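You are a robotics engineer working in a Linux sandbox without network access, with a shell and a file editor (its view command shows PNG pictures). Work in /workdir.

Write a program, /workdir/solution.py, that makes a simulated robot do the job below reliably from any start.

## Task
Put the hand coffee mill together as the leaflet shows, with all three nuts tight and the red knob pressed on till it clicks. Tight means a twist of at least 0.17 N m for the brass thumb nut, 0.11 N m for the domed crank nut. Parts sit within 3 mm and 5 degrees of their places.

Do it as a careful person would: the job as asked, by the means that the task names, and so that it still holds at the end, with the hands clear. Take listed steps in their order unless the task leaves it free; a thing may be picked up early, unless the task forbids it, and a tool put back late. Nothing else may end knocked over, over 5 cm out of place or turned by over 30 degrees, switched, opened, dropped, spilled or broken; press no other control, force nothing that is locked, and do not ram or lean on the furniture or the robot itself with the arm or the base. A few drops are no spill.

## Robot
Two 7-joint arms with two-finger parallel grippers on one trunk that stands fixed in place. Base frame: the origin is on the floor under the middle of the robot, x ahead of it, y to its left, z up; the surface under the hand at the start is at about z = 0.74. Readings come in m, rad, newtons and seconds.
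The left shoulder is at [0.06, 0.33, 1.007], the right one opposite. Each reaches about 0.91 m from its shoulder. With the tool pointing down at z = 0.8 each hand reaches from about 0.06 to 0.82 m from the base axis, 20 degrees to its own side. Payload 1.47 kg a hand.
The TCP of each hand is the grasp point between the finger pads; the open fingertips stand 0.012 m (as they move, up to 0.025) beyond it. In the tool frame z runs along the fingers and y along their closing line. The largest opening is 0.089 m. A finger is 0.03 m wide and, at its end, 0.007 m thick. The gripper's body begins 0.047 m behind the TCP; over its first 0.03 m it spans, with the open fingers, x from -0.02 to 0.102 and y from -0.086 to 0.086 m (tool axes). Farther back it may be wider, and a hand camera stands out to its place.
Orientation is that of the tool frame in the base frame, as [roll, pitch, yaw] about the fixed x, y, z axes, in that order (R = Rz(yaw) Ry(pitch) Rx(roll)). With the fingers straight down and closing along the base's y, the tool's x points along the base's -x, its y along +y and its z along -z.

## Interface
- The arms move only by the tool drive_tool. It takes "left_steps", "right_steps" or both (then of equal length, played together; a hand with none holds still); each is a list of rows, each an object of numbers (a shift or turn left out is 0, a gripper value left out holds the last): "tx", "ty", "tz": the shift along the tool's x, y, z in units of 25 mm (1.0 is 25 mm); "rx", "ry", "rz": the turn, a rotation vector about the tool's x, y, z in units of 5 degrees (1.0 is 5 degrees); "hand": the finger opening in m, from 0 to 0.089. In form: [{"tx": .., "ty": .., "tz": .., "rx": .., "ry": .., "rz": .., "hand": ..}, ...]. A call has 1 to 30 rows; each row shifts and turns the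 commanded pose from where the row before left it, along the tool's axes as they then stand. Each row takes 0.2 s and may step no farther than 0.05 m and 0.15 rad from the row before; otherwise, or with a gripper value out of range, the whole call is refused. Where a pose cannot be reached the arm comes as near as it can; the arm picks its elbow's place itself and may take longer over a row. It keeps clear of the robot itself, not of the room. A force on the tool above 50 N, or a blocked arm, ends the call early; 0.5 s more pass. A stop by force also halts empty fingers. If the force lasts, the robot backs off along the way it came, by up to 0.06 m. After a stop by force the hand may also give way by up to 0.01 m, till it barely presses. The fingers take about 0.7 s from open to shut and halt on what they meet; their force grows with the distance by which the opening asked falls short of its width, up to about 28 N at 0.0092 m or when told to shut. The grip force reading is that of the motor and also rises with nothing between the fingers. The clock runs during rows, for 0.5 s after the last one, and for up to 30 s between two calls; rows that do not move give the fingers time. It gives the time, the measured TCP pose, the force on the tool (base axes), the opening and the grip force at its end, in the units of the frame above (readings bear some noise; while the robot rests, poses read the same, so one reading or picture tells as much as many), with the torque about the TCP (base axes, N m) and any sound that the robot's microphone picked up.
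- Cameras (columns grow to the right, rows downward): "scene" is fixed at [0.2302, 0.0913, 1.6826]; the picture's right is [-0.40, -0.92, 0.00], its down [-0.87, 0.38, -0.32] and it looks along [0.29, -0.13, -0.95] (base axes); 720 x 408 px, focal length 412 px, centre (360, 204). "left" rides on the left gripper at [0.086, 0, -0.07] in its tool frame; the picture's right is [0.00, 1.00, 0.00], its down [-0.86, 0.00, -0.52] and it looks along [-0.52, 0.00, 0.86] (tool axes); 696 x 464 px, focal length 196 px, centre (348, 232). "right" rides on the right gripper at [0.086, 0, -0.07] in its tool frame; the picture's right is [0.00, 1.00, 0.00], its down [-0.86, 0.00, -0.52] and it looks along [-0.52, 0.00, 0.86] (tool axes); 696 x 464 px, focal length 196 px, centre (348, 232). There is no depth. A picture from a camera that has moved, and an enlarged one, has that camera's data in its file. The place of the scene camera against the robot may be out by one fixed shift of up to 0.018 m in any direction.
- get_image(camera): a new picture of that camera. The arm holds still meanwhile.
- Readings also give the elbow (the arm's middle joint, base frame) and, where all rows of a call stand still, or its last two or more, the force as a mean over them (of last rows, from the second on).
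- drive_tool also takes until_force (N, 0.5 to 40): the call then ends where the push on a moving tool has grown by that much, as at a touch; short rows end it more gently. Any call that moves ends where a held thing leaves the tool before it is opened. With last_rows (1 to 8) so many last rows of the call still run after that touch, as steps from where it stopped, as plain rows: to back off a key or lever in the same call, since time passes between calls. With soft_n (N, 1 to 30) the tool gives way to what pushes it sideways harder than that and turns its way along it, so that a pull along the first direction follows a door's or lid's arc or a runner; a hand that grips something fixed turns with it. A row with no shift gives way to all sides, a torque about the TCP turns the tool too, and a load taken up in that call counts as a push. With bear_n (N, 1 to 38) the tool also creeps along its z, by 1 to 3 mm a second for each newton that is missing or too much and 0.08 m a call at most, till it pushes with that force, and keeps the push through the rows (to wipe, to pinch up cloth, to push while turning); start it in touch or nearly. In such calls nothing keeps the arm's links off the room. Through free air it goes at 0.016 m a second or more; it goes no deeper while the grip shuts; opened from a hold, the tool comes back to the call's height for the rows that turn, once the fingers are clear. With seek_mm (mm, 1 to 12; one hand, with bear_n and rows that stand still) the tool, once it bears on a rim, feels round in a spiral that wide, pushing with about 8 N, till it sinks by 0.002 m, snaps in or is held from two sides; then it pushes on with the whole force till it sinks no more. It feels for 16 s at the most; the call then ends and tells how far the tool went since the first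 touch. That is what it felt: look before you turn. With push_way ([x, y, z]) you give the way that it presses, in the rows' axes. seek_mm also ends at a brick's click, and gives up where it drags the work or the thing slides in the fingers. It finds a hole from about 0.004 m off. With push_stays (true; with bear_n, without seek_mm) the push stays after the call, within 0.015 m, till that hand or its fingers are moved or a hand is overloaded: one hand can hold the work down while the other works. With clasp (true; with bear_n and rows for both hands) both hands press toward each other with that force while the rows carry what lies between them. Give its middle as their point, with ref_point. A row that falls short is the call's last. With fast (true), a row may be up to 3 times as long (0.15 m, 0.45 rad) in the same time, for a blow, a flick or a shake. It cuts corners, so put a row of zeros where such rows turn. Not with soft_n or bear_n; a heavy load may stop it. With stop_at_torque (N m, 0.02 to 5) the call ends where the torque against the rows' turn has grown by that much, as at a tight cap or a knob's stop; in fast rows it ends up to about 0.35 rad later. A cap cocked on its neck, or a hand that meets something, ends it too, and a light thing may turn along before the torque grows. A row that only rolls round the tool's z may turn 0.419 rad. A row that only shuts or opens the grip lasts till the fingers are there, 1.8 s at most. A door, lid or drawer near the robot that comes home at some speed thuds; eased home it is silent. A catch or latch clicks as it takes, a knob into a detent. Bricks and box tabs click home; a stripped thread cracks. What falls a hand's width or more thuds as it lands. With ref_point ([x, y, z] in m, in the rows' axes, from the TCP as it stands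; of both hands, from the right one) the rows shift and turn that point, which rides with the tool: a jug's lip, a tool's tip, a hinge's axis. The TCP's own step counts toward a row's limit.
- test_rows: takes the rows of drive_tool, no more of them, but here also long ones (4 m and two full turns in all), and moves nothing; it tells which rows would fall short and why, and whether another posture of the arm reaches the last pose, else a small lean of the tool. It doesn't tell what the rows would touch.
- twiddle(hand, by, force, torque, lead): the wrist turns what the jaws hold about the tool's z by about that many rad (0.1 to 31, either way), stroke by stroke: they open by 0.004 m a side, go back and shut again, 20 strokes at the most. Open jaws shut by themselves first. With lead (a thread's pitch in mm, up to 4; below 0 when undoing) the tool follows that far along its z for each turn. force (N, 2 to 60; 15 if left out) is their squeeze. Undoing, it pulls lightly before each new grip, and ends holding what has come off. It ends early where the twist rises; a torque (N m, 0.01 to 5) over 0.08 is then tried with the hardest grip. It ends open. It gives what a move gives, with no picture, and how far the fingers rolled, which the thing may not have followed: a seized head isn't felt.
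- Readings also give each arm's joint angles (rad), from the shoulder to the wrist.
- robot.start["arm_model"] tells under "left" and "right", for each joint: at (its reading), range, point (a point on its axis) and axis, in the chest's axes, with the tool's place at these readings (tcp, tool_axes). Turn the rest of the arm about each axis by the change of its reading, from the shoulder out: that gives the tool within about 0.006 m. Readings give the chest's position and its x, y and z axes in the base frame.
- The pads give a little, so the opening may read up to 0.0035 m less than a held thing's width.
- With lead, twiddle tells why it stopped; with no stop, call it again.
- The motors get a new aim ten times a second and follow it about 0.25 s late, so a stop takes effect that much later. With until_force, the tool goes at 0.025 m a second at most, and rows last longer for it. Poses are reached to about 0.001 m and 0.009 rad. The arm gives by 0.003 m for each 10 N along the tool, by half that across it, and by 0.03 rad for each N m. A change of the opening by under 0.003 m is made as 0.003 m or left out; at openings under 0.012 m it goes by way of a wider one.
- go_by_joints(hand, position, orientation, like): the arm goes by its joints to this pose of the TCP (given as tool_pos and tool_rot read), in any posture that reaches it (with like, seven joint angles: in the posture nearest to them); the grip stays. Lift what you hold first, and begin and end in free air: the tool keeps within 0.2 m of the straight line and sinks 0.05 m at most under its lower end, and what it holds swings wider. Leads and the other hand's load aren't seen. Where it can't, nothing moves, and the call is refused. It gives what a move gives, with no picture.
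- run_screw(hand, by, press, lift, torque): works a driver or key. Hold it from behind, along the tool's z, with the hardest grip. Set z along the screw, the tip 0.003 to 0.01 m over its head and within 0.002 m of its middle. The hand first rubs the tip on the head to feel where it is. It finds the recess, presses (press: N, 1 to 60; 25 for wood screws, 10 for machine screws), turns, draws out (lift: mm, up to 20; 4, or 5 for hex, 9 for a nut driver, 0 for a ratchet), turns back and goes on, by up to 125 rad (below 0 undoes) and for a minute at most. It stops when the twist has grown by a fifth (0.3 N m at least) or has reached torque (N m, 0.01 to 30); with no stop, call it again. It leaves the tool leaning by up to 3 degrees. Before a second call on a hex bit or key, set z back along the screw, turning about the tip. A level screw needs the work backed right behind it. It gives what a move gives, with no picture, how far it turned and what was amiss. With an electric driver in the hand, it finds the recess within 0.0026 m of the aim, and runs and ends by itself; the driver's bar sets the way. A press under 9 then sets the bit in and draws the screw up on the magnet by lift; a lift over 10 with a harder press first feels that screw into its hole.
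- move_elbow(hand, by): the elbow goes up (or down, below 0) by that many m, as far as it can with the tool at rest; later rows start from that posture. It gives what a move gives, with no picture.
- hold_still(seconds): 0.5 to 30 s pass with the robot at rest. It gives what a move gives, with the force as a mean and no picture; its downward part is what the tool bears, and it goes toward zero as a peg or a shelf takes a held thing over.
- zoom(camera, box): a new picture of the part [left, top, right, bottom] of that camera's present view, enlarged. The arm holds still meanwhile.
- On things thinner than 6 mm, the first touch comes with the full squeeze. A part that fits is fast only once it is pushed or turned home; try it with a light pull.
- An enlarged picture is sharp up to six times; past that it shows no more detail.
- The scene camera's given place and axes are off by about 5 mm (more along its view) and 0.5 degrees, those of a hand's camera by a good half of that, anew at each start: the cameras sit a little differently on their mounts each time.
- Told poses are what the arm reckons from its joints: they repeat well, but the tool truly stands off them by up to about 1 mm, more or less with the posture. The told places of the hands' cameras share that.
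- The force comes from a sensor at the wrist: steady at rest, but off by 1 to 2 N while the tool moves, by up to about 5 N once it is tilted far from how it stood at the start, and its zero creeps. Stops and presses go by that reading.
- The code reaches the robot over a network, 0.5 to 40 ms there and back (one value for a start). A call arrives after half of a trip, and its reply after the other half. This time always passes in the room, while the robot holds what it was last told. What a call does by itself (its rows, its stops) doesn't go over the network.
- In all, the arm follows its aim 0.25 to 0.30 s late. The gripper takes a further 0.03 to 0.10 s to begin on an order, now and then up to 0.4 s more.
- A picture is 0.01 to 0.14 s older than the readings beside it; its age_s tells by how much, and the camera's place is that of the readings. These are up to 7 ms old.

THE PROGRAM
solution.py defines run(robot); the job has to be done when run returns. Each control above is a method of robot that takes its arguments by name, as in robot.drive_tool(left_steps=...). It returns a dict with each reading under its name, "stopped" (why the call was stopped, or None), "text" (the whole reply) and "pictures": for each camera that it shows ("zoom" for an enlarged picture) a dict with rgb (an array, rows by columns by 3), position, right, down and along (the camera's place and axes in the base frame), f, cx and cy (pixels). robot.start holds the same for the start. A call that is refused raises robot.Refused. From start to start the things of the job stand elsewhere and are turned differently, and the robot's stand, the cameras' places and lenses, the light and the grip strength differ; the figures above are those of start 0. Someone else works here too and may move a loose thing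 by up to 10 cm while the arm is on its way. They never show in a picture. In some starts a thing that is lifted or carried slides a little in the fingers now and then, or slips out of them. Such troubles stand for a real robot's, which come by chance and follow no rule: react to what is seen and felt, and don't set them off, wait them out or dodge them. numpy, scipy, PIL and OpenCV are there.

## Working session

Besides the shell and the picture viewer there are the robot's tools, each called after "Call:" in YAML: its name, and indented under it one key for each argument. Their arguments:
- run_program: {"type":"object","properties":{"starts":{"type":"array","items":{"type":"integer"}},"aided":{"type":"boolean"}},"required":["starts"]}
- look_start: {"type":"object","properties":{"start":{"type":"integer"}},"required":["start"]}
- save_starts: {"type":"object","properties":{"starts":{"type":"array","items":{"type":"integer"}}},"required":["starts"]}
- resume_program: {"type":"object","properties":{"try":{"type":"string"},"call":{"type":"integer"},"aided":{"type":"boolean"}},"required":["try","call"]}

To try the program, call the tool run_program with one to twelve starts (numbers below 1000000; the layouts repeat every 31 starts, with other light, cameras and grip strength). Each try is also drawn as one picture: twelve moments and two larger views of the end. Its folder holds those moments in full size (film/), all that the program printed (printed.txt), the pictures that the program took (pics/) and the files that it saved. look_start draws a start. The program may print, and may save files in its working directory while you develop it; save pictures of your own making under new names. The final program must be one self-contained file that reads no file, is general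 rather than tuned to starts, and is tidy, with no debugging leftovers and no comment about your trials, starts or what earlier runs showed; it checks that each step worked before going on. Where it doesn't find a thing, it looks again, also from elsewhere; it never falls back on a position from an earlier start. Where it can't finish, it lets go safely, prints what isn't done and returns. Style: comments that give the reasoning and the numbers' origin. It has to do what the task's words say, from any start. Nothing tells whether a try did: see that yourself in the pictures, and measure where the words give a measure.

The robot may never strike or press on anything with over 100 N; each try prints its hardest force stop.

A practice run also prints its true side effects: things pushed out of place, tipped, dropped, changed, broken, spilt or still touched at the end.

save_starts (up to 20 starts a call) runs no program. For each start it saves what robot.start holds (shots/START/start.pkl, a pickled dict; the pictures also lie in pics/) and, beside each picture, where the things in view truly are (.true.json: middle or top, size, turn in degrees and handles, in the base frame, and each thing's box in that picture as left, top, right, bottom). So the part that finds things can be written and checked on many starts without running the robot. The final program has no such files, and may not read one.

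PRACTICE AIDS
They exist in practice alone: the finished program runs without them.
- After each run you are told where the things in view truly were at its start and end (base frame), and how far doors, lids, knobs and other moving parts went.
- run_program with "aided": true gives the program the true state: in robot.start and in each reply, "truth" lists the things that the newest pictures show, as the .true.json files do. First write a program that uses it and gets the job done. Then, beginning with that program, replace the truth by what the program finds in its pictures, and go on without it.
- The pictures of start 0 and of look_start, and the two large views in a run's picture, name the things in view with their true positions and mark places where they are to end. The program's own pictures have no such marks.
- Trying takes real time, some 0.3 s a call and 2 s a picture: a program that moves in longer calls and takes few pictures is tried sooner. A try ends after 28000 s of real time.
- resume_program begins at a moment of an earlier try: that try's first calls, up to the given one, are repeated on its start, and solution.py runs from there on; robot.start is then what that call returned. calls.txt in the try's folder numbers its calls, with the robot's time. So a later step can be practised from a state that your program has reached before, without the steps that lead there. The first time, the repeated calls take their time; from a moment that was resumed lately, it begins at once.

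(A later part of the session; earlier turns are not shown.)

```bash
cd /workdir/dev; cat p2_vision.py p3_parts.py
```

```text
# ---------------------------------------------------------------- pictures

def hand_blocks(width):
    """The hand as boxes (low corner, high corner) in the tool frame, fingers first."""
    h, tip = width / 2, tip_reach(width)
    finger = [((-15.5, h, tip - 18), (15.5, h + 7, tip + 1)),
              ((-15.5, h, tip - 38), (15.5, h + 12, tip - 18)),
              ((-19, h, -48), (19, h + 14, tip - 38))]
    # The outer link runs slantwise from the finger's root to an elbow beside the body.
    ys, zs = np.linspace(h + 12, 50 + 0.42 * width, 5), np.r_[np.linspace(tip - 38, -37 - 0.3 * width, 5)[:-1], -80]
    finger += [((-14, ys[k] - 10, zs[k + 1]), (14, ys[k + 1], zs[k])) for k in range(4)]
    mirrored = [((a[0], -b[1], a[2]), (b[0], -a[1], b[2])) for a, b in finger]
    body = [((-31, -53, -90), (31, 53, -47)), ((-38, -50, -150), (38, 50, -90)),
            ((-72, -28, -128), (-38, 28, -78))]
    return np.array(finger + mirrored + body, float)


class View:
    """A picture of a hand camera, with the place of the hand as it was taken."""

    def __init__(self, picture, arm):
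        self.rgb, self.f = picture["rgb"], picture["f"]
        self.centre = np.array([picture["cx"], picture["cy"]]) - 0.5     # pixel indices
        self.tool, self.width, self.eye, self.wood = arm.tool, arm.width, arm.tool @ arm.camera, arm.wood
        self.screens = []          # solids that hide what lies behind them
        # In the logarithm an edge is as strong in the arm's shadow as in full light.
        self.log = cv2.GaussianBlur(np.log(self.rgb.astype(np.float32) + 12), (0, 0), 0.9)

    def project(self, points, eye=None):
        v = (eye or self.eye).inward(points)
        return self.centre + self.f * v[..., :2] / np.maximum(v[..., 2:], 1)

    def sample(self, uv, image=None):
        uv = uv.astype(np.float32)
        return cv2.remap(self.log if image is None else image, uv[..., 0], uv[..., 1],
                         cv2.INTER_LINEAR, borderMode=cv2.BORDER_REPLICATE)

    def shows(self, points):
        """Which points lie in the picture and not behind the hand."""
        uv = self.project(points)
        seen = ((uv > 4) & (uv < np.array(self.rgb.shape[1::-1]) - 5)).all(1)
        eye = self.tool.inward(self.eye.p)
        ray = self.tool.inward(points) - eye + 1e-6
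        for low, high in hand_blocks(self.width + 1)[:-2]:
            a, b = (low - [1, 0, 0] - eye) / ray, (high + [1, 0, 1] - eye) / ray
            enter, leave = np.minimum(a, b).max(1), np.maximum(a, b).min(1)
            seen &= (enter > leave) | (enter > 1) | (leave < 0)
        for solid in self.screens:
            sight = self.eye.p + unit(points - self.eye.p)[:, None] * np.arange(60, 170, 3)[:, None]
            seen &= solid.distance(sight).min(1) > 1
        return seen

    def normals(self, points, tangents, eye=None):
        """Pixels of edge points, and the unit normals of the edges there."""
        uv = self.project(points, eye)
        along = unit(self.project(points + 0.05 * tangents, eye) - uv)
        return uv, np.c_[-along[:, 1], along[:, 0]]

    def nearest_edges(self, uv, normals, reach, rising=False):
        """Offset (pixels) and strength of the best edge within `reach` along each normal."""
        steps = np.arange(-int(2 * reach) - 2, int(2 * reach) + 3) / 2
        cut = self.sample(uv[:, None] + steps[None, :, None] * normals[:, None])
        slope = cut[:, 2:] - cut[:, :-2]
        slope = slope.mean(2).clip(0) if rising else np.sqrt((slope ** 2).mean(2))
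        peak = (slope[:, 1:-1] >= slope[:, :-2]) & (slope[:, 1:-1] > slope[:, 2:])
        # Near edges are preferred, so that a strong neighbour does not draw the model off.
        k = (np.sqrt(slope[:, 1:-1]) * peak * np.exp(-0.7 * (steps[2:-2] / reach) ** 2)).argmax(1)
        i = np.arange(len(uv))
        before, at, after = slope[i, k], slope[i, k + 1], slope[i, k + 2]
        shift = (0.25 * (before - after) / np.minimum(before - 2 * at + after, -1e-6)).clip(-0.5, 0.5)
        return steps[k + 2] + shift, at * peak[i, k]

    def tint(self, points):
        """The median colour at the points, as logarithms: red to green, green to blue, brightness."""
        colours = self.sample(self.project(points)[None])[0]
        return np.median(np.c_[-np.diff(colours), colours.mean(1)], 0)


def edge_field(image, blur, floor):
    """The gradient with its angle doubled, so that it is the same for light-to-dark and dark-to-light.

    Its length tends to 1 for slopes above `floor` (per pixel).
    """
    smooth, mean = cv2.GaussianBlur(image, (0, 0), blur), np.full((1, 3), 1 / 3)
    gx, gy = cv2.Sobel(smooth, -1, 1, 0, scale=1 / 8), cv2.Sobel(smooth, -1, 0, 1, scale=1 / 8)
    a, b = cv2.transform(gx * gx - gy * gy, mean), cv2.transform(2 * gx * gy, mean)
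    size = cv2.magnitude(a, b) + floor ** 2
    return a / size, b / size


def robust_step(J, residuals, weights, scale, pull, widths):
    """One Gauss-Newton step with Cauchy weights and a prior that pulls by `pull`."""
    w = weights / (1 + (residuals / scale) ** 2)
    prior = 1 / np.square(widths)
    return np.linalg.solve(J.T @ (J * w[:, None]) + np.diag(prior), J.T @ (w * residuals) + prior * pull)


# ---------------------------------------------------------------- camera calibration

def finger_outline(width):
    """Points, tangents and outward directions on the edges that the hand shows its camera."""
    h, tip = width / 2, tip_reach(width)
    lines = [((15, h + 2.8, tip), (15, h + 6.2, tip), (0, 0, 1), 6),                # tip
             ((15, h + 7, tip - 1.5), (15, h + 7, tip - 15.5), (0, 1, 0), 12),      # back, thin part
             ((15, h + 11.55, tip - 20), (15, h + 11.55, tip - 32), (0, 1, 0), 12),  # back, thick part
             ((9, h, tip + 1.2), (-9, h, tip + 1.2), (0, -1, 0), 12),               # end of the pad
             ((-15.5, h, tip - 5), (-15.5, h, tip - 30), (0, -1, 0), 14)]           # far side of the pad
    if width < 60:
        lines.append(((15, h + 9, tip - 18), (15, h + 10.8, tip - 18), (0, 0, 1), 6))   # step in the back
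    if width < 30:
        lines.append(((29.9, h + 4, -47), (29.9, h + 14, -47), (-1, 0, 0), 16))     # rim of the white body
    rows = [np.c_[np.linspace(a, b, n), np.tile(unit(np.subtract(b, a)), (n, 1)), np.tile(out, (n, 1))]
            for a, b, out, n in lines]
    rows = np.vstack(rows)
    rows = np.vstack([rows, rows * np.tile([1, -1, 1], 3)])
    return rows[:, :3], rows[:, 3:6], rows[:, 6:]


def camera_from_fingers(views):
    """The camera's true pose in the tool frame, and the share of finger edges that agree.

    The mount is off by several mm, far more than the fits allow. The black fingers stand at
    known places in the tool frame, right where parts are held, so they make the best gauge.
    """
    outlines = [finger_outline(view.width) for view in views]
    mount = lambda x: Pose(CAMERA.p + CAMERA.R @ x[:3], CAMERA.R @ spin(x[3:]))

    # A first guess: the shift that puts dark just inside the outline and light just outside.
    shifts = np.mgrid[-9:9.1:0.6, -9:9.1:0.6, -12:12.1:2].reshape(3, -1).T
    score = np.zeros(len(shifts))
    for view, (points, _, out) in zip(views, outlines):
        grey = cv2.GaussianBlur(view.log.mean(2), (0, 0), 2)
        keep = points[:, 2] > -40
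        light, dark = (view.sample(view.project(side[None] - (shifts @ CAMERA.R.T)[:, None], CAMERA), grey)
                       for side in ((points + 0.8 * out)[keep], (points - 0.8 * out)[keep]))
        score += (light - dark).clip(-0.3, 0.3).sum(1)
    x = np.r_[shifts[score.argmax()], 0, 0, 0]

    nudges = np.diag([0.01] * 3 + [1e-4] * 3)
    for reach in (10, 10, 7, 5, 4, 3, 3, 2, 2):
        J, offsets, weights = [], [], []
        for view, (points, tangents, out) in zip(views, outlines):
            uv, n = view.normals(points, tangents, mount(x))
            n *= np.sign(((view.project(points + 0.1 * out, mount(x)) - uv) * n).sum(1))[:, None]
            offset, strength = view.nearest_edges(uv, n, reach, rising=True)
            J.append(np.array([((view.project(points, mount(x + d)) - uv) * n).sum(1) / d.sum() for d in nudges]).T)
            offsets.append(offset)
            weights.append(strength > 0.04)
        offsets, weights = np.concatenate(offsets), np.concatenate(weights)
        x += robust_step(np.vstack(J), offsets, weights, reach / 3, -x, [4, 4, 8, 0.01, 0.01, 0.01])
    return mount(x), np.mean(weights & (np.abs(offsets) < 0.8))


def camera_from_parallax(camera, tools, sights):
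    """Refines a camera by where it saw the middle of the mill's lid from several tool poses.

    The fingers leave open a slide along the line of sight and a tilt about their tips.
    Gives the camera and the largest disagreement that remains.
    """
    tips = np.array([0, 0, 15.0])
    mount = lambda x: camera.turned(camera.R @ [x[0], x[1], 0], tips) + x[2] * unit(camera.p - tips)

    def errors(x):
        places = np.array([(tool @ mount(x)).outward(sight) for tool, sight in zip(tools, sights)])
        return np.r_[(places - places.mean(0))[:, :2].ravel(), (places[:, 2] - BENCH - LID) / 2]

    best = least_squares(errors, np.zeros(3), loss="soft_l1", f_scale=0.4)
    return mount(best.x), np.abs(best.fun).max()


# ---------------------------------------------------------------- shapes and their fitting

class Turned:
    """A turned piece: a closed profile of (radius, height) about an upright axis at `at`.

    `rims` are the corners whose circles show well from above; `flanks` are the corners from which a
    straight side runs to the next corner and shows as an outline. From the side or below, all count.
    """

    def __init__(self, profile, rims, flanks=(), at=(0, 0, 0)):
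        self.profile, self.rims, self.flanks = np.array(profile, float), rims, flanks
        self.at = np.array(at, float)
        self.low = self.profile[:, 1].min()
        cells = np.round((self.profile - [0, self.low]) * 10).astype(np.int32)
        solid = np.zeros(cells.max(0)[::-1] + 4, np.uint8)
        cv2.fillPoly(solid, [cells + [0, 1]], 1)
        self.solid = cv2.erode(solid, np.ones((3, 3), np.uint8)) > 0      # cells of 0.1 mm

    def holds(self, points):
        d = points - self.at
        i = np.round((d[..., 2] - self.low) * 10 + 1).astype(int).clip(0, self.solid.shape[0] - 1)
        j = np.round(np.hypot(d[..., 0], d[..., 1]) * 10).astype(int).clip(0, self.solid.shape[1] - 1)
        return self.solid[i, j]

    def edges(self, eye):
        eye, rims, flanks = eye - self.at, list(self.rims), self.flanks
        if unit(eye - self.low * UP)[2] < 0.55:
            rims = np.flatnonzero(self.profile[:, 0] > 0)
            flanks = np.flatnonzero((np.diff(self.profile[:, 1]) > 2) & (self.profile[1:, 0] > 0))
        points, tangents = [np.zeros((0, 3))], [np.zeros((0, 3))]
        for r, z in self.profile[rims]:
            a = np.linspace(0, 2 * np.pi, int(np.clip(5 * r, 24, 90)), endpoint=False)
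            points.append(np.c_[r * np.cos(a), r * np.sin(a), np.full_like(a, z)])
            tangents.append(np.c_[-np.sin(a), np.cos(a), np.zeros_like(a)])
        for k in flanks:
            (r0, z0), (r1, z1) = self.profile[k], self.profile[k + 1]
            # The outline lies where the surface's normal is square to the line of sight.
            cosine = (r0 + (eye[2] - z0) * (r1 - r0) / (z1 - z0)) / max(np.hypot(*eye[:2]), 1e-6)
            if abs(cosine) < 0.9:
                for a in np.arctan2(eye[1], eye[0]) + np.arccos(cosine) * np.array([1, -1]):
                    ends = r0 * heading(a) + z0 * UP, r1 * heading(a) + z1 * UP
                    line = np.linspace(*ends, int(np.clip(abs(z1 - z0), 6, 30)))[1:-1]
                    points.append(line)
                    tangents.append(np.tile(unit(ends[1] - ends[0]), (len(line), 1)))
        return np.vstack(points) + self.at, np.vstack(tangents)


class Block:
    """A box-shaped piece that hides what lies behind or in it."""

    def __init__(self, low, high):
        self.low, self.high = np.array(low) + 0.15, np.array(high) - 0.15

    def holds(self, points):
        return ((points > self.low) & (points < self.high)).all(-1)

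    def edges(self, eye):
        return np.zeros((0, 3)), np.zeros((0, 3))


class Lines:
    """Straight edges, each given by its two ends."""

    def __init__(self, *lines):
        runs = [np.linspace(a, b, int(np.clip(np.linalg.norm(np.subtract(a, b)) / 2, 6, 30)))[1:-1] for a, b in lines]
        self.points = np.vstack(runs)
        self.tangents = np.vstack([np.tile(unit(run[-1] - run[0]), (len(run), 1)) for run in runs])

    def holds(self, points):
        return np.zeros(points.shape[:-1], bool)

    def edges(self, eye):
        return self.points, self.tangents


class Moved:
    """A piece of another shape, at that shape's pose."""

    def __init__(self, piece, pose):
        self.piece, self.pose = piece, pose

    def holds(self, points):
        return self.piece.holds(self.pose.inward(points))

    def edges(self, eye):
        points, tangents = self.piece.edges(self.pose.inward(eye))
        return self.pose.outward(points), tangents @ self.pose.R.T


def visible_edges(shape, eye):
    """The edge points of a shape (a list of pieces) that an eye sees, all in the shape's frame."""
    points, tangents = map(np.vstack, zip(*(piece.edges(eye) for piece in shape)))
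    sight = points[:, None] + unit(eye - points)[:, None] * np.geomspace(0.6, 130, 70)[:, None]
    free = ~np.any([piece.holds(sight).any(1) for piece in shape], 0)
    return points[free], tangents[free]


def edges_in(view, shape, pose):
    points, tangents = visible_edges(shape, pose.inward(view.eye.p))
    points, tangents = pose.outward(points), tangents @ pose.R.T
    seen = view.shows(points)
    return points[seen], tangents[seen]


def matcher(view, pose, pitch):
    """A function that tells how well edge points match the picture, for each of their shifts; `pitch` is its grain."""
    blur = max(0.7 * pitch * view.f / view.eye.inward(pose.p)[2], 0.8)            # pixels
    field = np.dstack(edge_field(view.log, blur, 0.03 / blur))

    def match(points, tangents, shifts):
        _, n = view.normals(points, tangents)
        doubled = np.c_[n[:, 0] ** 2 - n[:, 1] ** 2, 2 * n[:, 0] * n[:, 1]]
        return (view.sample(view.project(points + shifts[:, None]), field) * doubled).sum(2).mean(1)
    return match


def slide_search(view, shape, poses, axes, reach):
    """Scores and poses, best first: each pose shifted along two axes to where its edges match best."""
    pitch = max(0.3, reach / 16)
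    match, ticks = matcher(view, poses[0], pitch), np.arange(-reach, reach + 1e-6, pitch)
    shifts = np.stack(np.meshgrid(ticks, ticks), -1).reshape(-1, 2) @ axes
    results = [(0.0, poses[0])]
    for pose in poses:
        points, tangents = edges_in(view, shape, pose)
        if len(points) >= 12:
            every = len(points) // 150 + 1
            score = match(points[::every], tangents[::every], shifts) - 0.03 * np.linalg.norm(shifts, axis=1) / reach
            results.append((score.max(), pose + shifts[score.argmax()]))
    return sorted(results, key=lambda result: -result[0])


def turn_search(view, shape, pose, reach):
    """The pose turned about the upright, by up to `reach`, to where its edges match best."""
    match, (points, tangents) = matcher(view, pose, 0.5), edges_in(view, shape, pose)
    score = lambda R: match((points - pose.p) @ R.T + pose.p, tangents @ R.T, np.zeros((1, 3)))[0]
    return Pose(pose.p, max(map(yawed, np.arange(-reach, reach, 0.006)), key=score) @ pose.R) if len(points) else pose


def fit(views, shape, pose, widths, search=0.0, frame=np.eye(3), pivot=(0, 0, 0), first=1.2):
    """The pose that lays the shape's edges on those in the pictures, and the share that agree.

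    `widths` tells how far the pose may be off: three shifts along and three turns about the
    columns of `frame`, the turns round the shape's point `pivot`. With `search`, the shifts
    along the first two columns are tried out that far to begin with.
    """
    if search:
        pose = slide_search(views[-1], shape, [pose], frame.T[:2], search)[0][1]
    widths, moved, support = np.maximum(widths, 1e-6), np.zeros(6), 0.0
    for reach in np.r_[first, first, np.geomspace(first, 0.3, 6), 0.3]:
        about = pose.outward(np.array(pivot, float))
        J, offsets, weights = [], [], []
        for view in views:
            points, tangents = edges_in(view, shape, pose)
            if len(points) < 12:
                continue
            scale = view.f / view.eye.inward(points)[:, 2].mean()
            uv, n = view.normals(points, tangents)
            offset, strength = view.nearest_edges(uv, n, max(reach * scale, 1.5))
            motions = [np.tile(axis, (len(points), 1)) for axis in frame.T]
            motions += [np.cross(axis, points - about) for axis in frame.T]
            J.append(np.array([((view.project(points + 1e-3 * m) - uv) * n).sum(1) for m in motions]).T * 1e3 / scale)
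            offsets.append(offset / scale)
            weights.append(np.clip(strength / 0.02 - 0.5, 0, 1))
        if not J:
            return pose, 0.0
        J, offsets, weights = np.vstack(J), np.concatenate(offsets), np.concatenate(weights)
        # Neighbouring points share their errors, so all together count as good to 0.04 mm.
        x = robust_step(J, offsets, weights / (0.04 ** 2 * len(offsets) / 2), reach / 2.5, -moved, widths)
        moved += x
        pose = pose.turned(frame @ x[3:], about) + frame @ x[:3]
        support = np.mean(weights * (np.abs(offsets) < max(0.2, 0.8 / scale)))
    return pose, support


# ---------------------------------------------------------------- the mill and its parts
# Each shape has its origin at the middle of its underside, standing as it is fitted. The mill's
# frame is on the bench under the middle of its pocket, x away from the robot.

PLATE, LID, HALF_BOX = 11.5, 85.0, 63.0      # top of the iron plate, top and half width of the box
POCKET_DEPTH, SPINDLE_FOOT = 12.0, 56.0
CRANK_SEAT, HEXAGON_TOP, SPINDLE_TIP = 159.5, 170.0, 184.0
STUDS = np.array([[-49.1, 49.1, 0], [49.1, -49.1, 0]])
STUD_TOP, EAR, EAR_SPAN = 103.0, 6.5, 69.45
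CRANK_LENGTH = 80.0


def stud(at):
    return Turned([(0, LID), (3, LID), (2.8, STUD_TOP - 2), (2.05, STUD_TOP), (0, STUD_TOP)], [3], [1], at)


def square(half, z, cut=4):
    a = half - cut
    return [((s * half, -a, z), (s * half, a, z)) for s in (1, -1)] + [((-a, s * half, z), (a, s * half, z)) for s in (1, -1)]


BOX = [Lines(*square(HALF_BOX, LID - 0.5)), Block((-63, -63, 0), (63, 63, 54)),
       Turned([(22.55, LID - 0.5), (22.55, LID - 12), (17.5, LID - 12), (17.5, 54), (60, 54), (60, LID - 0.5)], [0]),
       *map(stud, STUDS)]
RING = [Turned([(15.55, 0), (21.95, 0), (21.95, 23.4), (21.4, 24), (17.9, 24)], [0, 2, 4])]
SPINDLE = [Turned([(0, 0), (14.2, 0), (14.2, 18), (7, 42), (6.05, 42), (6.05, 103), (5.4, 103), (5.4, 114), (3.8, 114),
                   (3.8, 125), (3, 128), (0, 128)], [2, 3, 5, 10], [2, 4, 8])]
REST = [Turned([(0, 0), (30, 0), (30, 12), (22, 12), (22, 26), (15, 26), (15, 12), (0, 12)], [2, 4, 5])]
HOPPER = [Turned([(23, 0), (29.85, 0), (29.85, 49.5), (26.35, 50)], [2, 3], [1]),
          Turned([(8.42, 40), (12.45, 40), (12.45, 49.7), (8.42, 49.7)], [2, 3]),
          Lines(*[((s * 32, t * 10.1, EAR), (s * 68, t * 10.1, EAR)) for s in (1, -1) for t in (1, -1)]),
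          *[Turned([(4, 0), (10.1, 0), (10.1, EAR), (4, EAR)], [3], at=(s * EAR_SPAN, 0, 0)) for s in (1, -1)]]
THUMB_NUT = [Turned([(3.2, 0), (8, 0), (8, 8), (12.2, 8), (12.2, 18.2), (11.6, 19), (3.35, 19)], [3, 4, 6], [3])]
BUSH = [Turned([(6.35, 0), (8, 0), (8, 8.5), (12, 8.5), (12, 22), (11, 23), (6.35, 23)], [3, 4, 6], [3])]
COVER = [Turned([(12.6, 1.5), (13.5, 0), (29.85, 0), (29.85, 10), (29, 11), (13.5, 11), (12.6, 10)], [0, 3, 6], [2])]
COLLAR = [Turned([(6.25, 0), (15.55, 0), (15.55, 9.7), (7.3, 10), (6.25, 9.2)], [0, 1, 2, 3])]
DOMED_NUT = [Turned([(0, 0), (9, 0), (9, 5), (12.1, 5), (12.1, 17.5), (7.4, 23), (0, 23)], [3, 4, 5], [3])]
KNOB = [Turned([(3, 0), (9, 0), (9, 17), (14, 22), (14, 33), (9, 38), (0, 38), (0, 16), (3, 16)],
               [1, 3, 4, 5], [1, 2, 3, 4])]
# The crank's origin is under its hexagonal hole; its x runs toward the knob's pin.
HEXAGON = [6.45 * heading(k * np.pi / 3) + 10 * UP for k in range(7)]
CRANK_HUB = [Turned([(5.6, 0), (12.45, 0), (12.45, 10), (5.6, 10)], [1, 2]), Lines(*zip(HEXAGON, HEXAGON[1:]))]
CRANK_ARM = [Turned([(0, 0), (9.55, 0), (9.55, 10), (3, 10), (3, 26), (2, 27), (0, 27)], [1, 2, 5], [3], (CRANK_LENGTH, 0, 0)),
             Block((9, -6, 3), (CRANK_LENGTH, 6, 10.3)),
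             Lines(*[((13, s * 6, 10), (CRANK_LENGTH - 9, s * 6, 10)) for s in (1, -1)])]
# The drawer's origin is where tray and front meet; its x runs the way that it slides in.
TRAY = 88.0
DRAWER = [Block((-8, -32.4, 0), (0, 32.4, 38)), Block((0, -28, 0), (TRAY, 28, 5)),
          *[Block((x, -28, 0), (x + 4, 28, 33)) for x in (0, TRAY - 4)],
          *[Block((0, y, 0), (TRAY, y + 4, 33)) for y in (-28, 24)],
          Lines(*[((4, s * y, z), (TRAY - 3, s * y, z)) for s in (1, -1) for y, z in ((28, 32.8), (24, 32.8), (24, 5), (28, 0))],
                *[((x, -24, z), (x, 24, z)) for x, z in ((TRAY, 32.8), (TRAY - 4, 32.8), (TRAY - 4, 5), (TRAY, 0))],
                *[((x, -31, z), (x, 31, z)) for x, z in ((0, 38), (-8, 38), (-8, 0))],
                *[((-8, s * 32.4, z), (0, s * 32.4, z)) for s in (1, -1) for z in (0, 38)])]
```

```bash
cd /workdir/dev; cat p4_room.py p5_find.py
```

```text
# ---------------------------------------------------------------- room for the hands

class Solid:
    """Room to keep out of: a box between two corners, or the upright cylinder that fills it."""

    def __init__(self, low, high, rounded=False, frame=Pose([0, 0, 0])):
        self.half, self.pose = np.subtract(high, low) / 2, frame @ Pose(np.add(high, low) / 2)
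        self.rounded = rounded

    def at(self, frame):
        return Solid(-self.half, self.half, self.rounded, frame @ self.pose)

    def distance(self, points):
        d = np.abs(self.pose.inward(points))
        if self.rounded:
            d = np.stack([np.hypot(d[..., 0], d[..., 1]), d[..., 2]], -1) - self.half[1:]
        else:
            d = d - self.half
        return np.linalg.norm(d.clip(0), axis=-1) + d.max(-1).clip(None, 0)

    def skin(self, spacing=10):
        """Points all over the surface."""
        ticks = [np.linspace(-h, h, int(2 * h / spacing) + 2) for h in self.half]
        points = np.stack(np.meshgrid(*ticks), -1).reshape(-1, 3)
        points = points[(np.abs(points) > self.half - 1e-6).any(1)]
        if self.rounded:
            points[:, :2] = unit(points[:, :2]) * np.abs(points[:, :2]).max(1, keepdims=True)
        return self.pose.outward(points)


def post(radius, top, x=0.0, y=0.0):
    return Solid((x - radius, y - radius, 0), (x + radius, y + radius, top), rounded=True)


# The fittings of the workplace, in the mill's frame.
LEAFLETS = Pose([122, 0, 0], spin([0, deg(31), 0]))       # they lean back from a line behind the mill
FITTINGS = [*[Solid((0, a, 0), (170, b, 310), frame=LEAFLETS) for a, b in ((-800, -319), (-191, 226), (312, 760))],
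            post(76, 24, -135, -360),                                                   # tower stand
            *[post(8, 235, x, y) for x, y in ((-77, -360), (-163, -311), (-163, -410))],    # and its rods
            post(36, 14, 17, -367), *[post(24, 14, x, y) for x, y in ((66, -367), (-7, -326), (-7, -408))],
            Solid((-400, -800, 0), (110, -450, 180)),                                   # its loose parts
            *[post(23, 13, x, 284) for x in (-171, -95, -19)], post(28, 10, 65, 279),   # valve handwheels, seal
            Solid((-230, 330, 0), (110, 760, 65))]                                      # valve manifold
MILL_HULL = [Solid((-94, -76, 0), (74, 76, PLATE)), Solid((-63, -63, 0), (63, 63, LID)),
             *[post(3, STUD_TOP, x, y) for x, y, _ in STUDS]]


def hand_solids(width):
    """The hand with its camera, in the tool frame."""
    return [Solid(*block) for block in hand_blocks(width)] + [Solid((31, -25, -100), (103, 25, -47))]


def hand_points(width):
    """Points on the hand, and the margin that each needs: least at the tips, which are known best."""
    points = np.vstack([solid.skin() for solid in hand_solids(width)])
    return points, np.interp(points[:, 2], [-90, -47, 5], [8, 3, 0])


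LINK = 52.0                        # radius of balls that enclose the arm's links


def link_points(arm, q):
    """Middles of such balls from the shoulder to the hand, for rows of joint angles.

    The forearm runs along the fifth joint's axis and widens to the wrist; the link after it is bent square.
    """
    p, R, joints, axes = arm.forward(q)
    wrist, back, across = joints[:, 5], arm.sign * axes[:, 4], 38 * axes[:, 5]
    root, fork, bend = wrist + 280 * back, wrist + 150 * back, p - 257 * R[:, :, 2]
    links = [(joints[:, 1], joints[:, 2]), (joints[:, 3], root), (root, fork), (fork, wrist + across),
             (fork, wrist - across), (wrist, bend), (bend, p - 175 * R[:, :, 2])]
    return np.concatenate([np.linspace(a, b, 5, axis=1) for a, b in links], 1)


def clearance(arm, q, width, solids, load=None):
    """How far the arm, its hand and its load (points in the tool frame) stay from the solids.

    The bench counts only where it is touched, since the fingertips work just above it.
    """
    p, R, _, _ = arm.forward(q)
    points, margins = hand_points(width)
    if load is not None:
        points, margins = np.vstack([points, load]), np.r_[margins, np.zeros(len(load))]
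    hand, links = points @ R.transpose(0, 2, 1) + p[:, None], link_points(arm, q)
    low = np.minimum((hand[..., 2] - margins).min(1), links[..., 2].min(1) - LINK) - BENCH
    room = np.where(low < -0.5, low, 40.0)
    for solid in solids:
        room = np.minimum(room, solid.distance(links).min(1) - LINK)
        near = solid.distance(p - 50 * R[:, :, 2]) < 170
        if near.any():
            room[near] = np.minimum(room[near], (solid.distance(hand[near]) - margins).min(1))
    return room


def rate(arm, poses, width, solids, way, least=1.0):
    """The cost (infinite where it cannot be done) and the joint angles of working at each tool pose.

    The tool comes in a straight line from the pose shifted by `way`, and needs `least` room all along.
    """
    q, merit = arm.postures(poses)
    q_out, merit_out = arm.solve([pose + way for pose in poses], q, rounds=16)
    merit = np.minimum(merit, merit_out)
    room = np.where(merit > 0.03, 40.0, -np.inf)
    for share in (0, 0.15, 0.4, 1):
        left = room > least
        if left.any():
            room[left] = np.minimum(room[left], clearance(arm, (q + share * (q_out - q))[left], width, solids))
    # Little room and a posture near a singular one both count against a pose.
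    cost = 12 / room.clip(1, 25) - 3 * room.clip(-9, 0) + 0.1 / merit.clip(0.03, 0.09) + 0.15 * np.abs(q[:, 4]) + 0.1 * np.abs(q[:, 6])
    return np.where(room > least, cost, np.inf), q_out


# ---------------------------------------------------------------- kinds of parts and how they are held

class Kind:
    """A kind of part: its shape, the room that it takes, and how the fingers may hold it.

    They close to `width` on the upright line through `spot`, and their tips reach down to the
    height `floor`, all in the part's frame. `bearings` are the directions that the tool may
    have there, and `folds` is the number of turned positions that look and serve alike.
    `tilts` (degrees) are those at which it may come to rest after a fall.
    """

    def __init__(self, name, shape, tint, hull, width=0, floor=0, spot=(0, 0), bite=(-5, 5), bearings=(0,), folds=48,
                 tilts=(0, 25, 60, 90, 135, 179), tilt_axis=(0, -1, 0)):
        self.name, self.shape, self.tint, self.hull, self.width, self.floor = name, shape, tint, hull, width, floor
        self.spot, self.bite, self.bearings, self.folds = spot, bite, deg(bearings), folds
        self.skin = np.vstack([solid.skin() for solid in hull])
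        low, high = self.skin.min(0), self.skin.max(0)
        self.middle, self.top = (low + high) / 2, high[2]
        self.radius = np.linalg.norm(self.skin - self.middle, axis=1).max()
        points = np.random.default_rng(0).uniform(low, high, (5000, 3))
        self.flesh = points[np.any([piece.holds(points) for piece in shape], 0)][:200]     # where its colour shows
        self.opening = width + 10
        self.stances = [self.resting(spin(deg(tilt) * np.array(tilt_axis))) for tilt in tilts]

    def resting(self, R):
        """The pose with these axes that touches the bench, with the middle above the origin."""
        return Pose([*-(R @ self.middle)[:2], BENCH - (self.skin @ R[2]).min()], R)

    def hold(self, bearing, lean, upside_down=False):
        """The tool's pose in the part's frame. The line runs `bite` = (across, back) from the pad's tip."""
        R, tip = attitude(bearing, lean), tip_reach(self.width)
        corners = [(R @ [x, 0, tip + 1])[2] for x in (-15.5, 15.5)]
        across = np.copysign(self.bite[0], self.bite[0] * np.sin(2 * lean))
        p = np.array([*self.spot, 0]) - R @ [across, 0, tip - self.bite[1]]
        p[2] = self.top - 1.5 - max(corners) if upside_down else self.floor - min(corners)
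        return Pose(p, R)

    def alike(self, pose):
        """The poses that look the same. A lying part has only one that keeps the closing line level."""
        folds = self.folds if abs(pose.R[2, 2]) > 0.85 else 1
        return [pose @ Pose([0, 0, 0], yawed(2 * np.pi * k / folds)) for k in range(folds)]


# Tints are taken against the mill's wooden lid, which cancels the light's and the camera's cast.
WOOD, BRASS, RED, BLUE = (0, 0, 0), (-0.07, 0.6, 0), (0.72, -0.3, -0.1), (-0.7, -0.83, 0.1)
WHITE, STEEL, IRON, PALE_WOOD = (-0.32, -0.32, 0.9), (-0.31, -0.25, 0.35), (-0.31, -0.35, -0.3), (-0.12, -0.05, 0.5)

# Floors: 1.5 clears the bench; ring and bush sink into their seats by 12 and 8.5; the spindle is
# held by its shaft, and the hopper above the studs that come up through its ears.
drawer = Kind("drawer", DRAWER, WOOD, [Solid((0, -28, 0), (TRAY, 28, 33)), Solid((-8, -33, 0), (0, 33, 38)),
                                       Solid((-24, -8, 11), (-8, 8, 28))],
              65, 6, spot=(-4, 0), bite=(0, 12), bearings=(0, 180), folds=1, tilts=(0, 179))
ring = Kind("ring burr", RING, STEEL, [post(22, 24)], 44, 13.5)
spindle = Kind("spindle", SPINDLE, STEEL, [post(14, 42), post(6, 128)], 12, 58, bite=(3, 8), tilts=(0, 95))
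hopper = Kind("hopper", HOPPER, BLUE, [post(30, 50), Solid((-81, -10, 0), (81, 10, EAR))],
              59.6, 27, bite=(0, 6), bearings=range(0, 180, 15), folds=2, tilts=(0, 90, 179), tilt_axis=(1, 0, 0))
thumb_nut = Kind("thumb nut", THUMB_NUT, BRASS, [post(12.1, 19)], 24.2, 4)
bush = Kind("bush", BUSH, WHITE, [post(12, 23)], 24, 10)
cover = Kind("cover", COVER, WOOD, [post(30, 11)], 60, 1.5, tilts=(0, 25, 90))
collar = Kind("collar", COLLAR, BRASS, [post(16, 10)], 31.6, 1.5, tilts=(0, 25, 90))
crank = Kind("crank", CRANK_HUB + CRANK_ARM, IRON, [post(12.4, 10), Solid((0, -6, 0), (CRANK_LENGTH, 6, 10)),
                                                    post(9.6, 10, CRANK_LENGTH), post(3, 27, CRANK_LENGTH)],
             24.8, 1.5, bearings=(-30, -15, 0, 15, 30, 150, 165, 180, 195, 210), folds=1, tilts=(0, -168))
domed_nut = Kind("domed nut", DOMED_NUT, BRASS, [post(12.1, 23)], 24.2, 3)
knob = Kind("knob", KNOB, RED, [post(14, 38)], 28, 12, bite=(0, 8), tilts=(90, 0, 135, 179))      # it is laid out on its side
rest = Kind("spindle's rest", REST, PALE_WOOD, [post(30, 12), post(22, 26)])


class Part:
    """A thing on the bench. If it is `lost`, its pose only tells where to begin looking for it."""

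    def __init__(self, kind, pose, lost=False):
        self.kind, self.pose, self.lost = kind, pose, lost
        self.seat = None           # its pose in the mill's frame, once it is fitted

    @property
    def middle(self):
        return self.pose.outward(self.kind.middle)

    @property
    def lying(self):
        return self.pose.tilt > 0.55

    def holds(self, lean):
        """Tool poses in the part's frame for taking it as it stands or lies."""
        if not self.lying:
            return [self.kind.hold(bearing, lean) for bearing in self.kind.bearings]
        x, y, _ = -np.sign(lean) * self.pose.R[2]                  # the fingers must point down
        tool = self.pose @ self.kind.hold(np.arctan2(y, x), lean, upside_down=self.pose.tilt > 2.6)
        ground = max(BENCH, self.pose.outward(self.kind.skin)[:, 2].min())
        low = tool.outward([[x, 0, tip_reach(self.kind.width) + 1] for x in (-15.5, 15.5)])[:, 2].min()
        return [self.pose.inverse() @ (tool + max(ground + 1.5 - low, 0) * UP)]

    def solids(self):
        return [] if self.lost else [solid.at(self.pose) for solid in self.kind.hull]


# ---------------------------------------------------------------- finding things on the bench

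class Chart:
    """A picture taken from above, laid flat at any height, in which shapes are sought by their edges."""

    def __init__(self, view, around=None):
        self.view, self.fields = view, {}
        h, w = view.rgb.shape[:2]
        rays = np.c_[(np.array([[0, 0], [w, 0], [0, h], [w, h]]) - view.centre) / view.f, np.ones(4)] @ view.eye.R.T
        corners = view.eye.p + rays * (BENCH - view.eye.p[2]) / np.minimum(rays[:, 2:], -0.5)
        if around is not None:
            corners = around + [[-150], [150]]
        self.low, self.high = corners.min(0)[:2], corners.max(0)[:2]

    def field(self, z, pitch):
        """The edge field of the level plane at height z: columns along x, rows along y."""
        if (z, pitch) not in self.fields:
            view = self.view
            lens = np.array([[view.f, 0, view.centre[0]], [0, view.f, view.centre[1]], [0, 0, 1]])
            warp = lens @ view.eye.R.T @ np.array([[pitch, 0, 0], [0, pitch, 0], [*self.low, z] - view.eye.p]).T
            flat = cv2.warpPerspective(view.log, warp, ((self.high - self.low) / pitch).astype(int),
                                       flags=cv2.INTER_LINEAR | cv2.WARP_INVERSE_MAP, borderMode=cv2.BORDER_REPLICATE)
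            self.fields[z, pitch] = edge_field(flat, 0.7, 0.05)
        return self.fields[z, pitch]

    def matches(self, kind, stance, turns):
        """Scores and poses, best first, where the kind's edges match; `stance` is turned by up to `turns`."""
        points, tangents = visible_edges(kind.shape, stance.inward(stance.outward(kind.middle) + 400 * UP))
        points, tangents = stance.outward(points), tangents @ stance.R.T
        keep = np.flatnonzero(np.abs(tangents[:, 2]) < 0.7)
        keep = keep[::len(keep) // 80 + 1]
        points, slopes = points[keep], np.arctan2(tangents[keep, 1], tangents[keep, 0])
        pitch = 2.0 if kind.radius > 45 else 1.1
        radius = np.hypot(*points[:, :2].T).max() / pitch
        rim = int(radius) + 2
        w, h = ((self.high - self.low) / pitch).astype(int) - 2 * rim
        best, best_yaw = np.zeros((2, h, w), np.float32)
        for yaw in np.arange(-turns, turns + 1e-6, 1.6 / radius):       # the outermost edge moves by 1.6 cells a step
            cells = np.round((points @ yawed(yaw).T)[:, :2] / pitch).astype(int) + rim
            score = np.zeros_like(best)
            for (i, j), z, angle in zip(cells, points[:, 2], 2 * (slopes + yaw) + np.pi):
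                for channel, weight in zip(self.field(3 * round(z / 3), pitch), (np.cos(angle), np.sin(angle))):
                    cv2.scaleAdd(channel[j:j + h, i:i + w], weight / len(points), score, score)
            best_yaw[score > best] = yaw
            best = np.maximum(best, score)
        peaks = np.argwhere((best == cv2.dilate(best, np.ones((7, 7)))) & (best > 0.2))
        for j, i in sorted(peaks, key=lambda peak: -best[tuple(peak)]):
            yield best[j, i], Pose([*(self.low + (np.array([i, j]) + rim) * pitch), 0], yawed(best_yaw[j, i])) @ stance

    def sightings(self, kind, stance, free):
        """Score (0 to 1), kind and pose for the likeliest places of a kind, among those that `free` allows.

        A place counts by its edge match, by its colour, and by how much of the shape fits there.
        """
        turns = np.pi / kind.folds if kind.folds <= 2 else np.pi * (abs(stance.R[2, 2]) < 0.7)
        found = []
        for match, pose in self.matches(kind, stance, turns):
            middle = pose.outward(kind.middle)
            colour = likeness(self.view, kind, pose) if free(middle) else 0
            if colour > 0.3:
                tries = [pose, pose.turned(np.pi * UP, middle)] if turns > 3 else [pose]     # the ends may be swapped
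                pose, support = max((fit([self.view], kind.shape, pose, [3, 3, 0, 0, 0, 0.1 * (turns > 0)], first=2.5,
                                         pivot=kind.middle) for pose in tries), key=lambda result: result[1])
                found.append((colour * np.sqrt(match * support), kind, pose))
            if len(found) == 5 or found and match < 0.7 * found[0][0]:
                break
        return found


def likeness(view, kind, pose):
    """How well the colour at this pose suits the kind, from 0 to 1. Shadows make brightness a weak sign."""
    points = pose.outward(kind.flesh)
    seen = view.shows(points)
    if seen.mean() < 0.6:
        return 0.0
    return np.exp(-np.square((view.tint(points[seen]) - view.wood - kind.tint) / [0.25, 0.3, 1.1]).sum())


def assign(sightings, kinds):
    """The poses of the wanted kinds (None where one is not seen), such that no place is used twice."""
    places, table = [], []
    for score, kind, pose in sightings:
        middle = pose.outward(kind.middle)[:2]
        k = next((k for k, place in enumerate(places) if np.linalg.norm(place - middle) < 15), len(places))
        if k == len(places):
            places.append(middle)
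            table.append({})
        table[k][kind] = max(table[k].get(kind, (0, None)), (score, pose), key=lambda entry: entry[0])
    scores = np.array([[row.get(kind, (0,))[0] for row in table] for kind in kinds]).reshape(len(kinds), -1)
    poses = [None] * len(kinds)
    for i, k in zip(*linear_sum_assignment(-scores)):
        if scores[i, k] > 0.33:
            poses[i] = table[k][kinds[i]][1]
        log("found", kinds[i].name, table[k].get(kinds[i], (0, Pose([0, 0, 0])))[1].p, np.sort(scores[i])[::-1][:3], scores[i, k])  # DEV
    return poses
```

```bash
cd /workdir/dev; cat p6_hands.py
```

```text
# ---------------------------------------------------------------- moving about and handling parts

HOVER = 60.0                       # the hand looks at a part from this far above its grip
LEANS = deg([30, 42, 18, 52, 6, 60])       # at 30 degrees the camera looks straight down
# Against a lying part's own axis. With the first ones the hand is about level once the part stands.
LEANS_LYING = deg([80, 90, 70, 100, 110, -60, 130, -90, 60, 45, -45, -30, 150, 165, 180, -150, -135, -120])
SURE = 0.3                         # share of a shape's edges that must show; bare bench gives half of that


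def level_frame(across):
    """Level axes square to and along `across`, and up."""
    across = unit(across * [1, 1, 0])
    return np.array([np.cross(across, UP), across, UP]).T


class Hands:
    """Both arms and what is known of the bench. One arm works while the other is parked or helps."""

    def __init__(self, robot):
        self.robot = robot
        self.arms = [Arm(robot, side, robot.start) for side in ("left", "right")]
        self.mill = self.room = None       # the mill's frame now, and as it was first seen
        self.parts, self.busy, self.helper = [], None, None

    def other(self, arm):
        return self.arms[arm is self.arms[0]]

    def solids(self, arm, *but):
        """All that is in this arm's way, the other arm included."""
        other = self.other(arm)
        if other is self.helper:
            solids = [solid.at(other.tool) for solid in hand_solids(other.width)]
            solids += [Solid(p - LINK, p + LINK, rounded=True) for p in link_points(other, other.q[None])[0, 10::2]]
        else:
            solids = [Solid((-100, -150, 980), (440, 150, 1680), frame=Pose([0, 410 * other.sign, 0]))]
        return solids + self.things(*but)

    def things(self, *but):
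        """All that stands on the bench."""
        if self.mill is None:
            return []
        solids = [solid.at(self.room) for solid in FITTINGS] + [solid.at(self.mill) for solid in MILL_HULL]
        return solids + [solid for part in self.parts if part not in but for solid in part.solids()]

    def park(self, arm):
        self.busy = arm
        self.travel(arm, Pose([310, 400 * arm.sign, 1070], attitude(0, deg(15))))
        self.busy = None

    def travel(self, arm, goal, near=None):
        """Swings the arm to the goal, by way of higher poses where the direct way is not free."""
        if self.busy not in (None, arm):
            self.park(self.busy)
        self.busy = arm
        q, merit = arm.solve([goal], [near]) if near is not None else (None, [0])
        if merit[0] == 0:
            q, merit = arm.postures([goal])
        if merit[0] == 0:
            raise Trouble(f"the {arm.side} arm cannot reach {goal.p.round()}")
        solids = self.solids(arm, arm.load) + [Solid((0, -900, 0), (1200, 900, BENCH))]
        load = arm.held.outward(arm.load.kind.skin) if arm.load else None

        def retreats(pose, q):
            back = UP + 0.3 * unit((arm.points[0] - pose.p) * [1, 1, 0])
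            poses = [pose + rise * back for rise in (50, 110, 180, 260)]
            angles, merits = arm.solve(poses, [q] * len(poses))
            return [(pose, q)] + [(a, b) for a, b, merit in zip(poses, angles, merits) if merit > 0]

        def free(a, b, margin):
            room = clearance(arm, np.linspace(a, b, int(np.abs(a - b).max() / 0.04) + 2), arm.width, solids, load)
            return room.min() > min(margin, room[0] - 1, room[-1] - 1)

        out, home = retreats(arm.tool, arm.q), retreats(goal, q[0])
        middle = Pose([450, 150 * arm.sign, 1060], attitude(0, deg(30)))
        pairs = sorted(np.ndindex(len(out), len(home)), key=sum)
        for margin, detour in product((15, 3), ([], [(middle, arm.postures([middle])[0][0])])):
            for i, j in pairs:
                way = [out[i]] * (i > 0) + detour + [home[j]] * (j > 0) + [home[0]]
                postures = [arm.q] + [angles for _, angles in way]
                if all(free(a, b, margin) for a, b in zip(postures, postures[1:])):
                    for pose, angles in way:
                        arm.swing(pose, angles)
                    return
        raise Trouble(f"the {arm.side} arm has no free way to {goal.p.round()}")

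    def best(self, poses, width, way, *but, arms=None, extra=0, least=1.0):
        """The arm, pose and joint angles that suit best among the poses; the arm at work is preferred."""
        options = []
        for arm in arms or self.arms:
            cost, q = rate(arm, poses, width, self.solids(arm, *but), way, least)
            k = (cost + extra).argmin()
            options.append((cost[k] + 3 * (arm is not self.busy), arm, poses[k], q[k]))
        cost, *choice = min(options, key=lambda option: option[0])
        if np.isinf(cost):
            raise Trouble(f"no hand has room at {poses[0].p.round()}")
        return choice

    def plan(self, part, goals, way):
        """The best way to take the part to one of the goals: arm, hold, the part's pose, joint angles.

        None if no hold serves both for picking it up and for putting it there.
        """
        kind, starts, best, least = part.kind, part.kind.alike(part.pose), None, np.inf
        for rank, lean in enumerate(LEANS_LYING if part.lying else LEANS):
            holds = [hold for hold in part.holds(lean)             # the camera has to stay above the fingertips
                     if min(((pose @ hold).R @ CAMERA.p)[2] for pose in (part.pose, goals[0])) > 15]
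            for arm in self.arms if holds else ():
                solids = self.solids(arm, part)
                up, q = rate(arm, [pose @ hold for hold in holds for pose in starts], kind.opening, solids, HOVER * UP)
                up, q = up.reshape(len(holds), -1), q.reshape(len(holds), -1, 7)
                for i in np.flatnonzero(np.isfinite(up).any(1)):
                    down = rate(arm, [goal @ holds[i] for goal in goals], kind.opening, solids, way)[0]
                    cost = up[i].min() + down.min() + 0.7 * rank
                    if cost < least:
                        best, least = (arm, holds[i], starts[up[i].argmin()], q[i, up[i].argmin()]), cost
            if least < 7 + 3 * rank:
                break
        log("plan", kind.name, round(least, 1), best and (best[0].side, round(np.degrees(np.arccos(-best[1].R[2, 2]))), round(np.degrees((best[2] @ best[1]).yaw))))  # DEV
        return best

    def examine(self, arm, part, pose, reaches):
        """A close look at where the part should be: the picture, the pose that fits best, and its support."""
        kind, middle = part.kind, pose.outward(part.kind.middle)
        view, long = arm.look(middle, kind.radius + 15), kind.folds == 1 or abs(pose.R[2, 2]) < 0.98
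        widths = [9, 9, 0, 0, 0, 0.2 * (long or kind.folds == 2)]
        fits = [fit([view], kind.shape, start, widths, search=reach, pivot=kind.middle)
                for start in [pose, pose.turned(np.pi * UP, middle)][:1 + long] for reach in reaches]
        # A farther place, or swapped ends, are believed only if they explain the picture clearly better.
        found, support = max(fits, key=lambda result: result[1] + 0.07 * (result is fits[0]))
        log("look", kind.name, found.p, found.p - pose.p, round(np.degrees(spin_of(found.R @ pose.R.T)[2]), 1), "sup %.2f colour %.2f" % (support, likeness(view, kind, found)), np.array([s for _, s in fits])); show("look", view, (kind.shape, found))  # DEV
        return view, found, support

    def pick(self, part, arm, hold, planned, q):
        """Looks at the part from close by, takes it and lifts it."""
        kind = part.kind
        self.travel(arm, planned @ hold + HOVER * UP, q)
        arm.grip(kind.opening)
        view, pose, support = self.examine(arm, part, planned, (5, 11, 25))
        part.lost = support < SURE + 0.05 or likeness(view, kind, pose) < 0.1
        if part.lost:
            raise Trouble(f"the {kind.name} is not where it was")
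        if kind is thumb_nut and not part.lying and fit([view], DOMED_NUT, pose, [2, 2, 0, 0, 0, 0], search=2)[1] > support + 0.05:
            twin = next(other for other in self.parts if other.kind is domed_nut)
            part.pose, part.lost, twin.pose, twin.lost = twin.pose, twin.lost, pose, False      # from afar the two look alike
            raise Trouble("this is the domed nut, not a thumb nut")
        part.pose = pose
        if np.abs(pose.outward(kind.skin) - planned.outward(kind.skin)).max() > 12:      # the hold has to be planned anew
            raise Trouble(f"the {kind.name} has moved")
        part.lost = True                   # until the fingers have it
        arm.move(pose @ hold + (HOVER - 10) * UP)
        arm.move(pose @ hold, step=5, until_force=6)
        if arm.tool.p[2] > (pose @ hold).p[2] + 2:
            raise Trouble(f"the fingers met something above the {kind.name}")
        _, again, support = self.examine(arm, part, pose, (4, 10))
        if support < 0.7 * SURE or np.linalg.norm(again.p - pose.p) > 5:      # the fingers hide some of it now
            raise Trouble(f"the {kind.name} is not between the fingers")
        arm.grip(0)
        if not -4.5 < arm.width - kind.width < 2.5:
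            arm.grip(kind.opening)
            raise Trouble(f"the fingers did not close on the {kind.name}")
        part.lost, arm.load, arm.held = False, part, arm.tool.inverse() @ pose
        arm.held.p[1] -= arm.held.outward(np.array([*kind.spot, kind.floor + 6]))[1]      # the fingers centre it
        on_spindle = np.linalg.norm((pose.p - self.mill.p)[:2]) < 15
        arm.move(arm.aim + max(HOVER, on_spindle * (BENCH + SPINDLE_TIP + 10 - pose.p[2])) * UP, step=12)
        self.gauge(arm)
        return arm

    def gauge(self, arm):
        """Measures how the load sits in the fingers; between the pads it may have slid, tipped or rolled."""
        kind, guess, frame = arm.load.kind, arm.tool @ arm.held, level_frame(arm.tool.R[:, 1])
        view = arm.look(guess.outward(kind.middle), kind.radius + 12)
        pivot, rolls = np.array([*kind.spot, kind.floor + 6]), (0, -0.04, 0.04, -0.08, 0.08)[:5 if kind.folds <= 2 else 1]
        tipped = [guess.turned(frame @ [0, tip, roll], guess.outward(pivot)) for tip in (0, -0.08, 0.08, -0.17, 0.17) for roll in rolls]
        slid = [pose for _, pose in slide_search(view, kind.shape, tipped, frame.T[[0, 2]], 8)[:3]]
        # Only a long part shows a slight tip; a short one that has not slid is taken to hang as it stood.
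        tips = [0.035 if kind in (drawer, spindle) else 0] + [0.035] * len(slid)
        fits = [fit([view], kind.shape, pose, [2, 0.4, 1.2, 0, tip, 0.04 * (kind.folds <= 2)], frame=frame, pivot=pivot)
                for pose, tip in zip([guess] + slid, tips)]
        # A slide is believed only if it explains the picture clearly better.
        pose, support = max(fits, key=lambda result: result[1] + 0.1 * (result is fits[0]))
        log("gauge", kind.name, (pose.p - guess.p) @ frame, spin_of(pose.R @ guess.R.T) @ frame * 1000, "sup", np.array([s for _, s in fits]), "SLID" * (pose is not fits[0][0])); show("held", view, (kind.shape, pose))  # DEV
        if support < SURE:
            raise Trouble(f"the {kind.name} sits badly in the fingers")
        arm.held = arm.tool.inverse() @ pose

    def choose(self, arm, goals, way):
        """The goal that suits best for the load as it is held, and the joint angles before it.

        The hold was planned with room to spare; by now it may take up a little of the hand's margins.
        """
        tools = [goal @ arm.held.inverse() for goal in goals]
        _, tool, q = self.best(tools, arm.load.kind.opening, way, arm.load, arms=[arm], least=-2)
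        return tool @ arm.held, q

    def insert(self, arm, goal, way, slack=2.0):
        """Feels the load along `way` backward into the goal, till it is within `slack` of it.

        Where it catches on a rim, it is lifted off and tried a little to each side. Pushes stay
        light, since the mill slides on the bench at about 5 N.
        """
        tool, out, across = goal @ arm.held.inverse(), unit(way), np.linalg.svd(way[None])[2][1:]
        sides = [r * heading(a)[:2] @ across for r, n in ((0, 2), (0.9, 6), (1.9, 8)) for a in np.arange(n) * 2 * np.pi / n]
        least, k = np.inf, 0
        while k < len(sides):
            beside, height = tool + sides[k], (arm.aim.p - tool.p) @ out
            if k:
                arm.drive([arm.aim + 5 * out, beside + (height + 5) * out, beside + (height + 2.5) * out])
                height += 2.5
            # The joints stop up to 1 mm short of their aim, and keep that lag while they go on the same way.
            lag = ((arm.aim @ arm.held).p - (arm.tool @ arm.held).p) @ across.T @ across
            arm.follow([beside + lag + h * out for h in np.arange(height - 0.5, -6, -2)], until_force=5 if k else 3)
            short = (arm.tool.p - tool.p) @ out
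            log("insert", arm.load.kind.name, k, sides[k], "short %.1f" % short, arm.force - arm.idle_force, "lag", lag, "off", ((arm.tool @ arm.held).p - goal.p) @ across.T @ across)  # DEV
            if short < slack:
                return
            if short < least - 1.5:        # it has got further: feel on round this place
                tool, least, k = beside, short, 0
            k += 1
        arm.move(tool + way, step=4, until_force=8)
        raise Trouble(f"the {arm.load.kind.name} does not go in")

    def release(self, arm, away):
        part, arm.load = arm.load, None
        part.pose = arm.tool @ arm.held
        arm.grip(part.kind.opening)
        arm.move(arm.aim + away, step=15)

    def stroke(self, part, seat):
        """The arm, hold, tool bearings (in turning order) and first joint angles for turning a nut."""
        kind, bearings, best, most = part.kind, deg(np.arange(160, -161, -8)), None, -np.inf
        for arm in [self.other(self.helper)] if self.helper else self.arms:
            for lean in deg([30, 20, 40, 50, 60]):
                hold = kind.hold(0, lean)
                cost, q = rate(arm, [Pose(seat, yawed(b)) @ hold for b in bearings], kind.opening,
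                               self.solids(arm, part), 25 * UP)
                for first in range(len(bearings) - 3):
                    last = first
                    # A stroke ends where the posture would jump, and at 15 rows.
                    while last + 1 < len(bearings) and last < first + 15 and np.abs(q[last + 1] - q[last]).max() < 0.4:
                        last += 1
                        worst = cost[first:last + 1].max()
                        worth = np.sqrt(last - first) * 3 - worst + (arm is self.busy) - abs(lean - deg(30)) * 3
                        if last - first >= 3 and worth > most:
                            best, most = (arm, hold, bearings[first:last + 1], q[first]), worth
        if best is None:
            raise Trouble(f"no arm has room to turn the {kind.name}")
        log("stroke", best[0].side, np.degrees(np.arccos(-best[1].R[2, 2])).round(), np.degrees(best[2][[0, -1]]), round(most, 1))  # DEV
        return best
```

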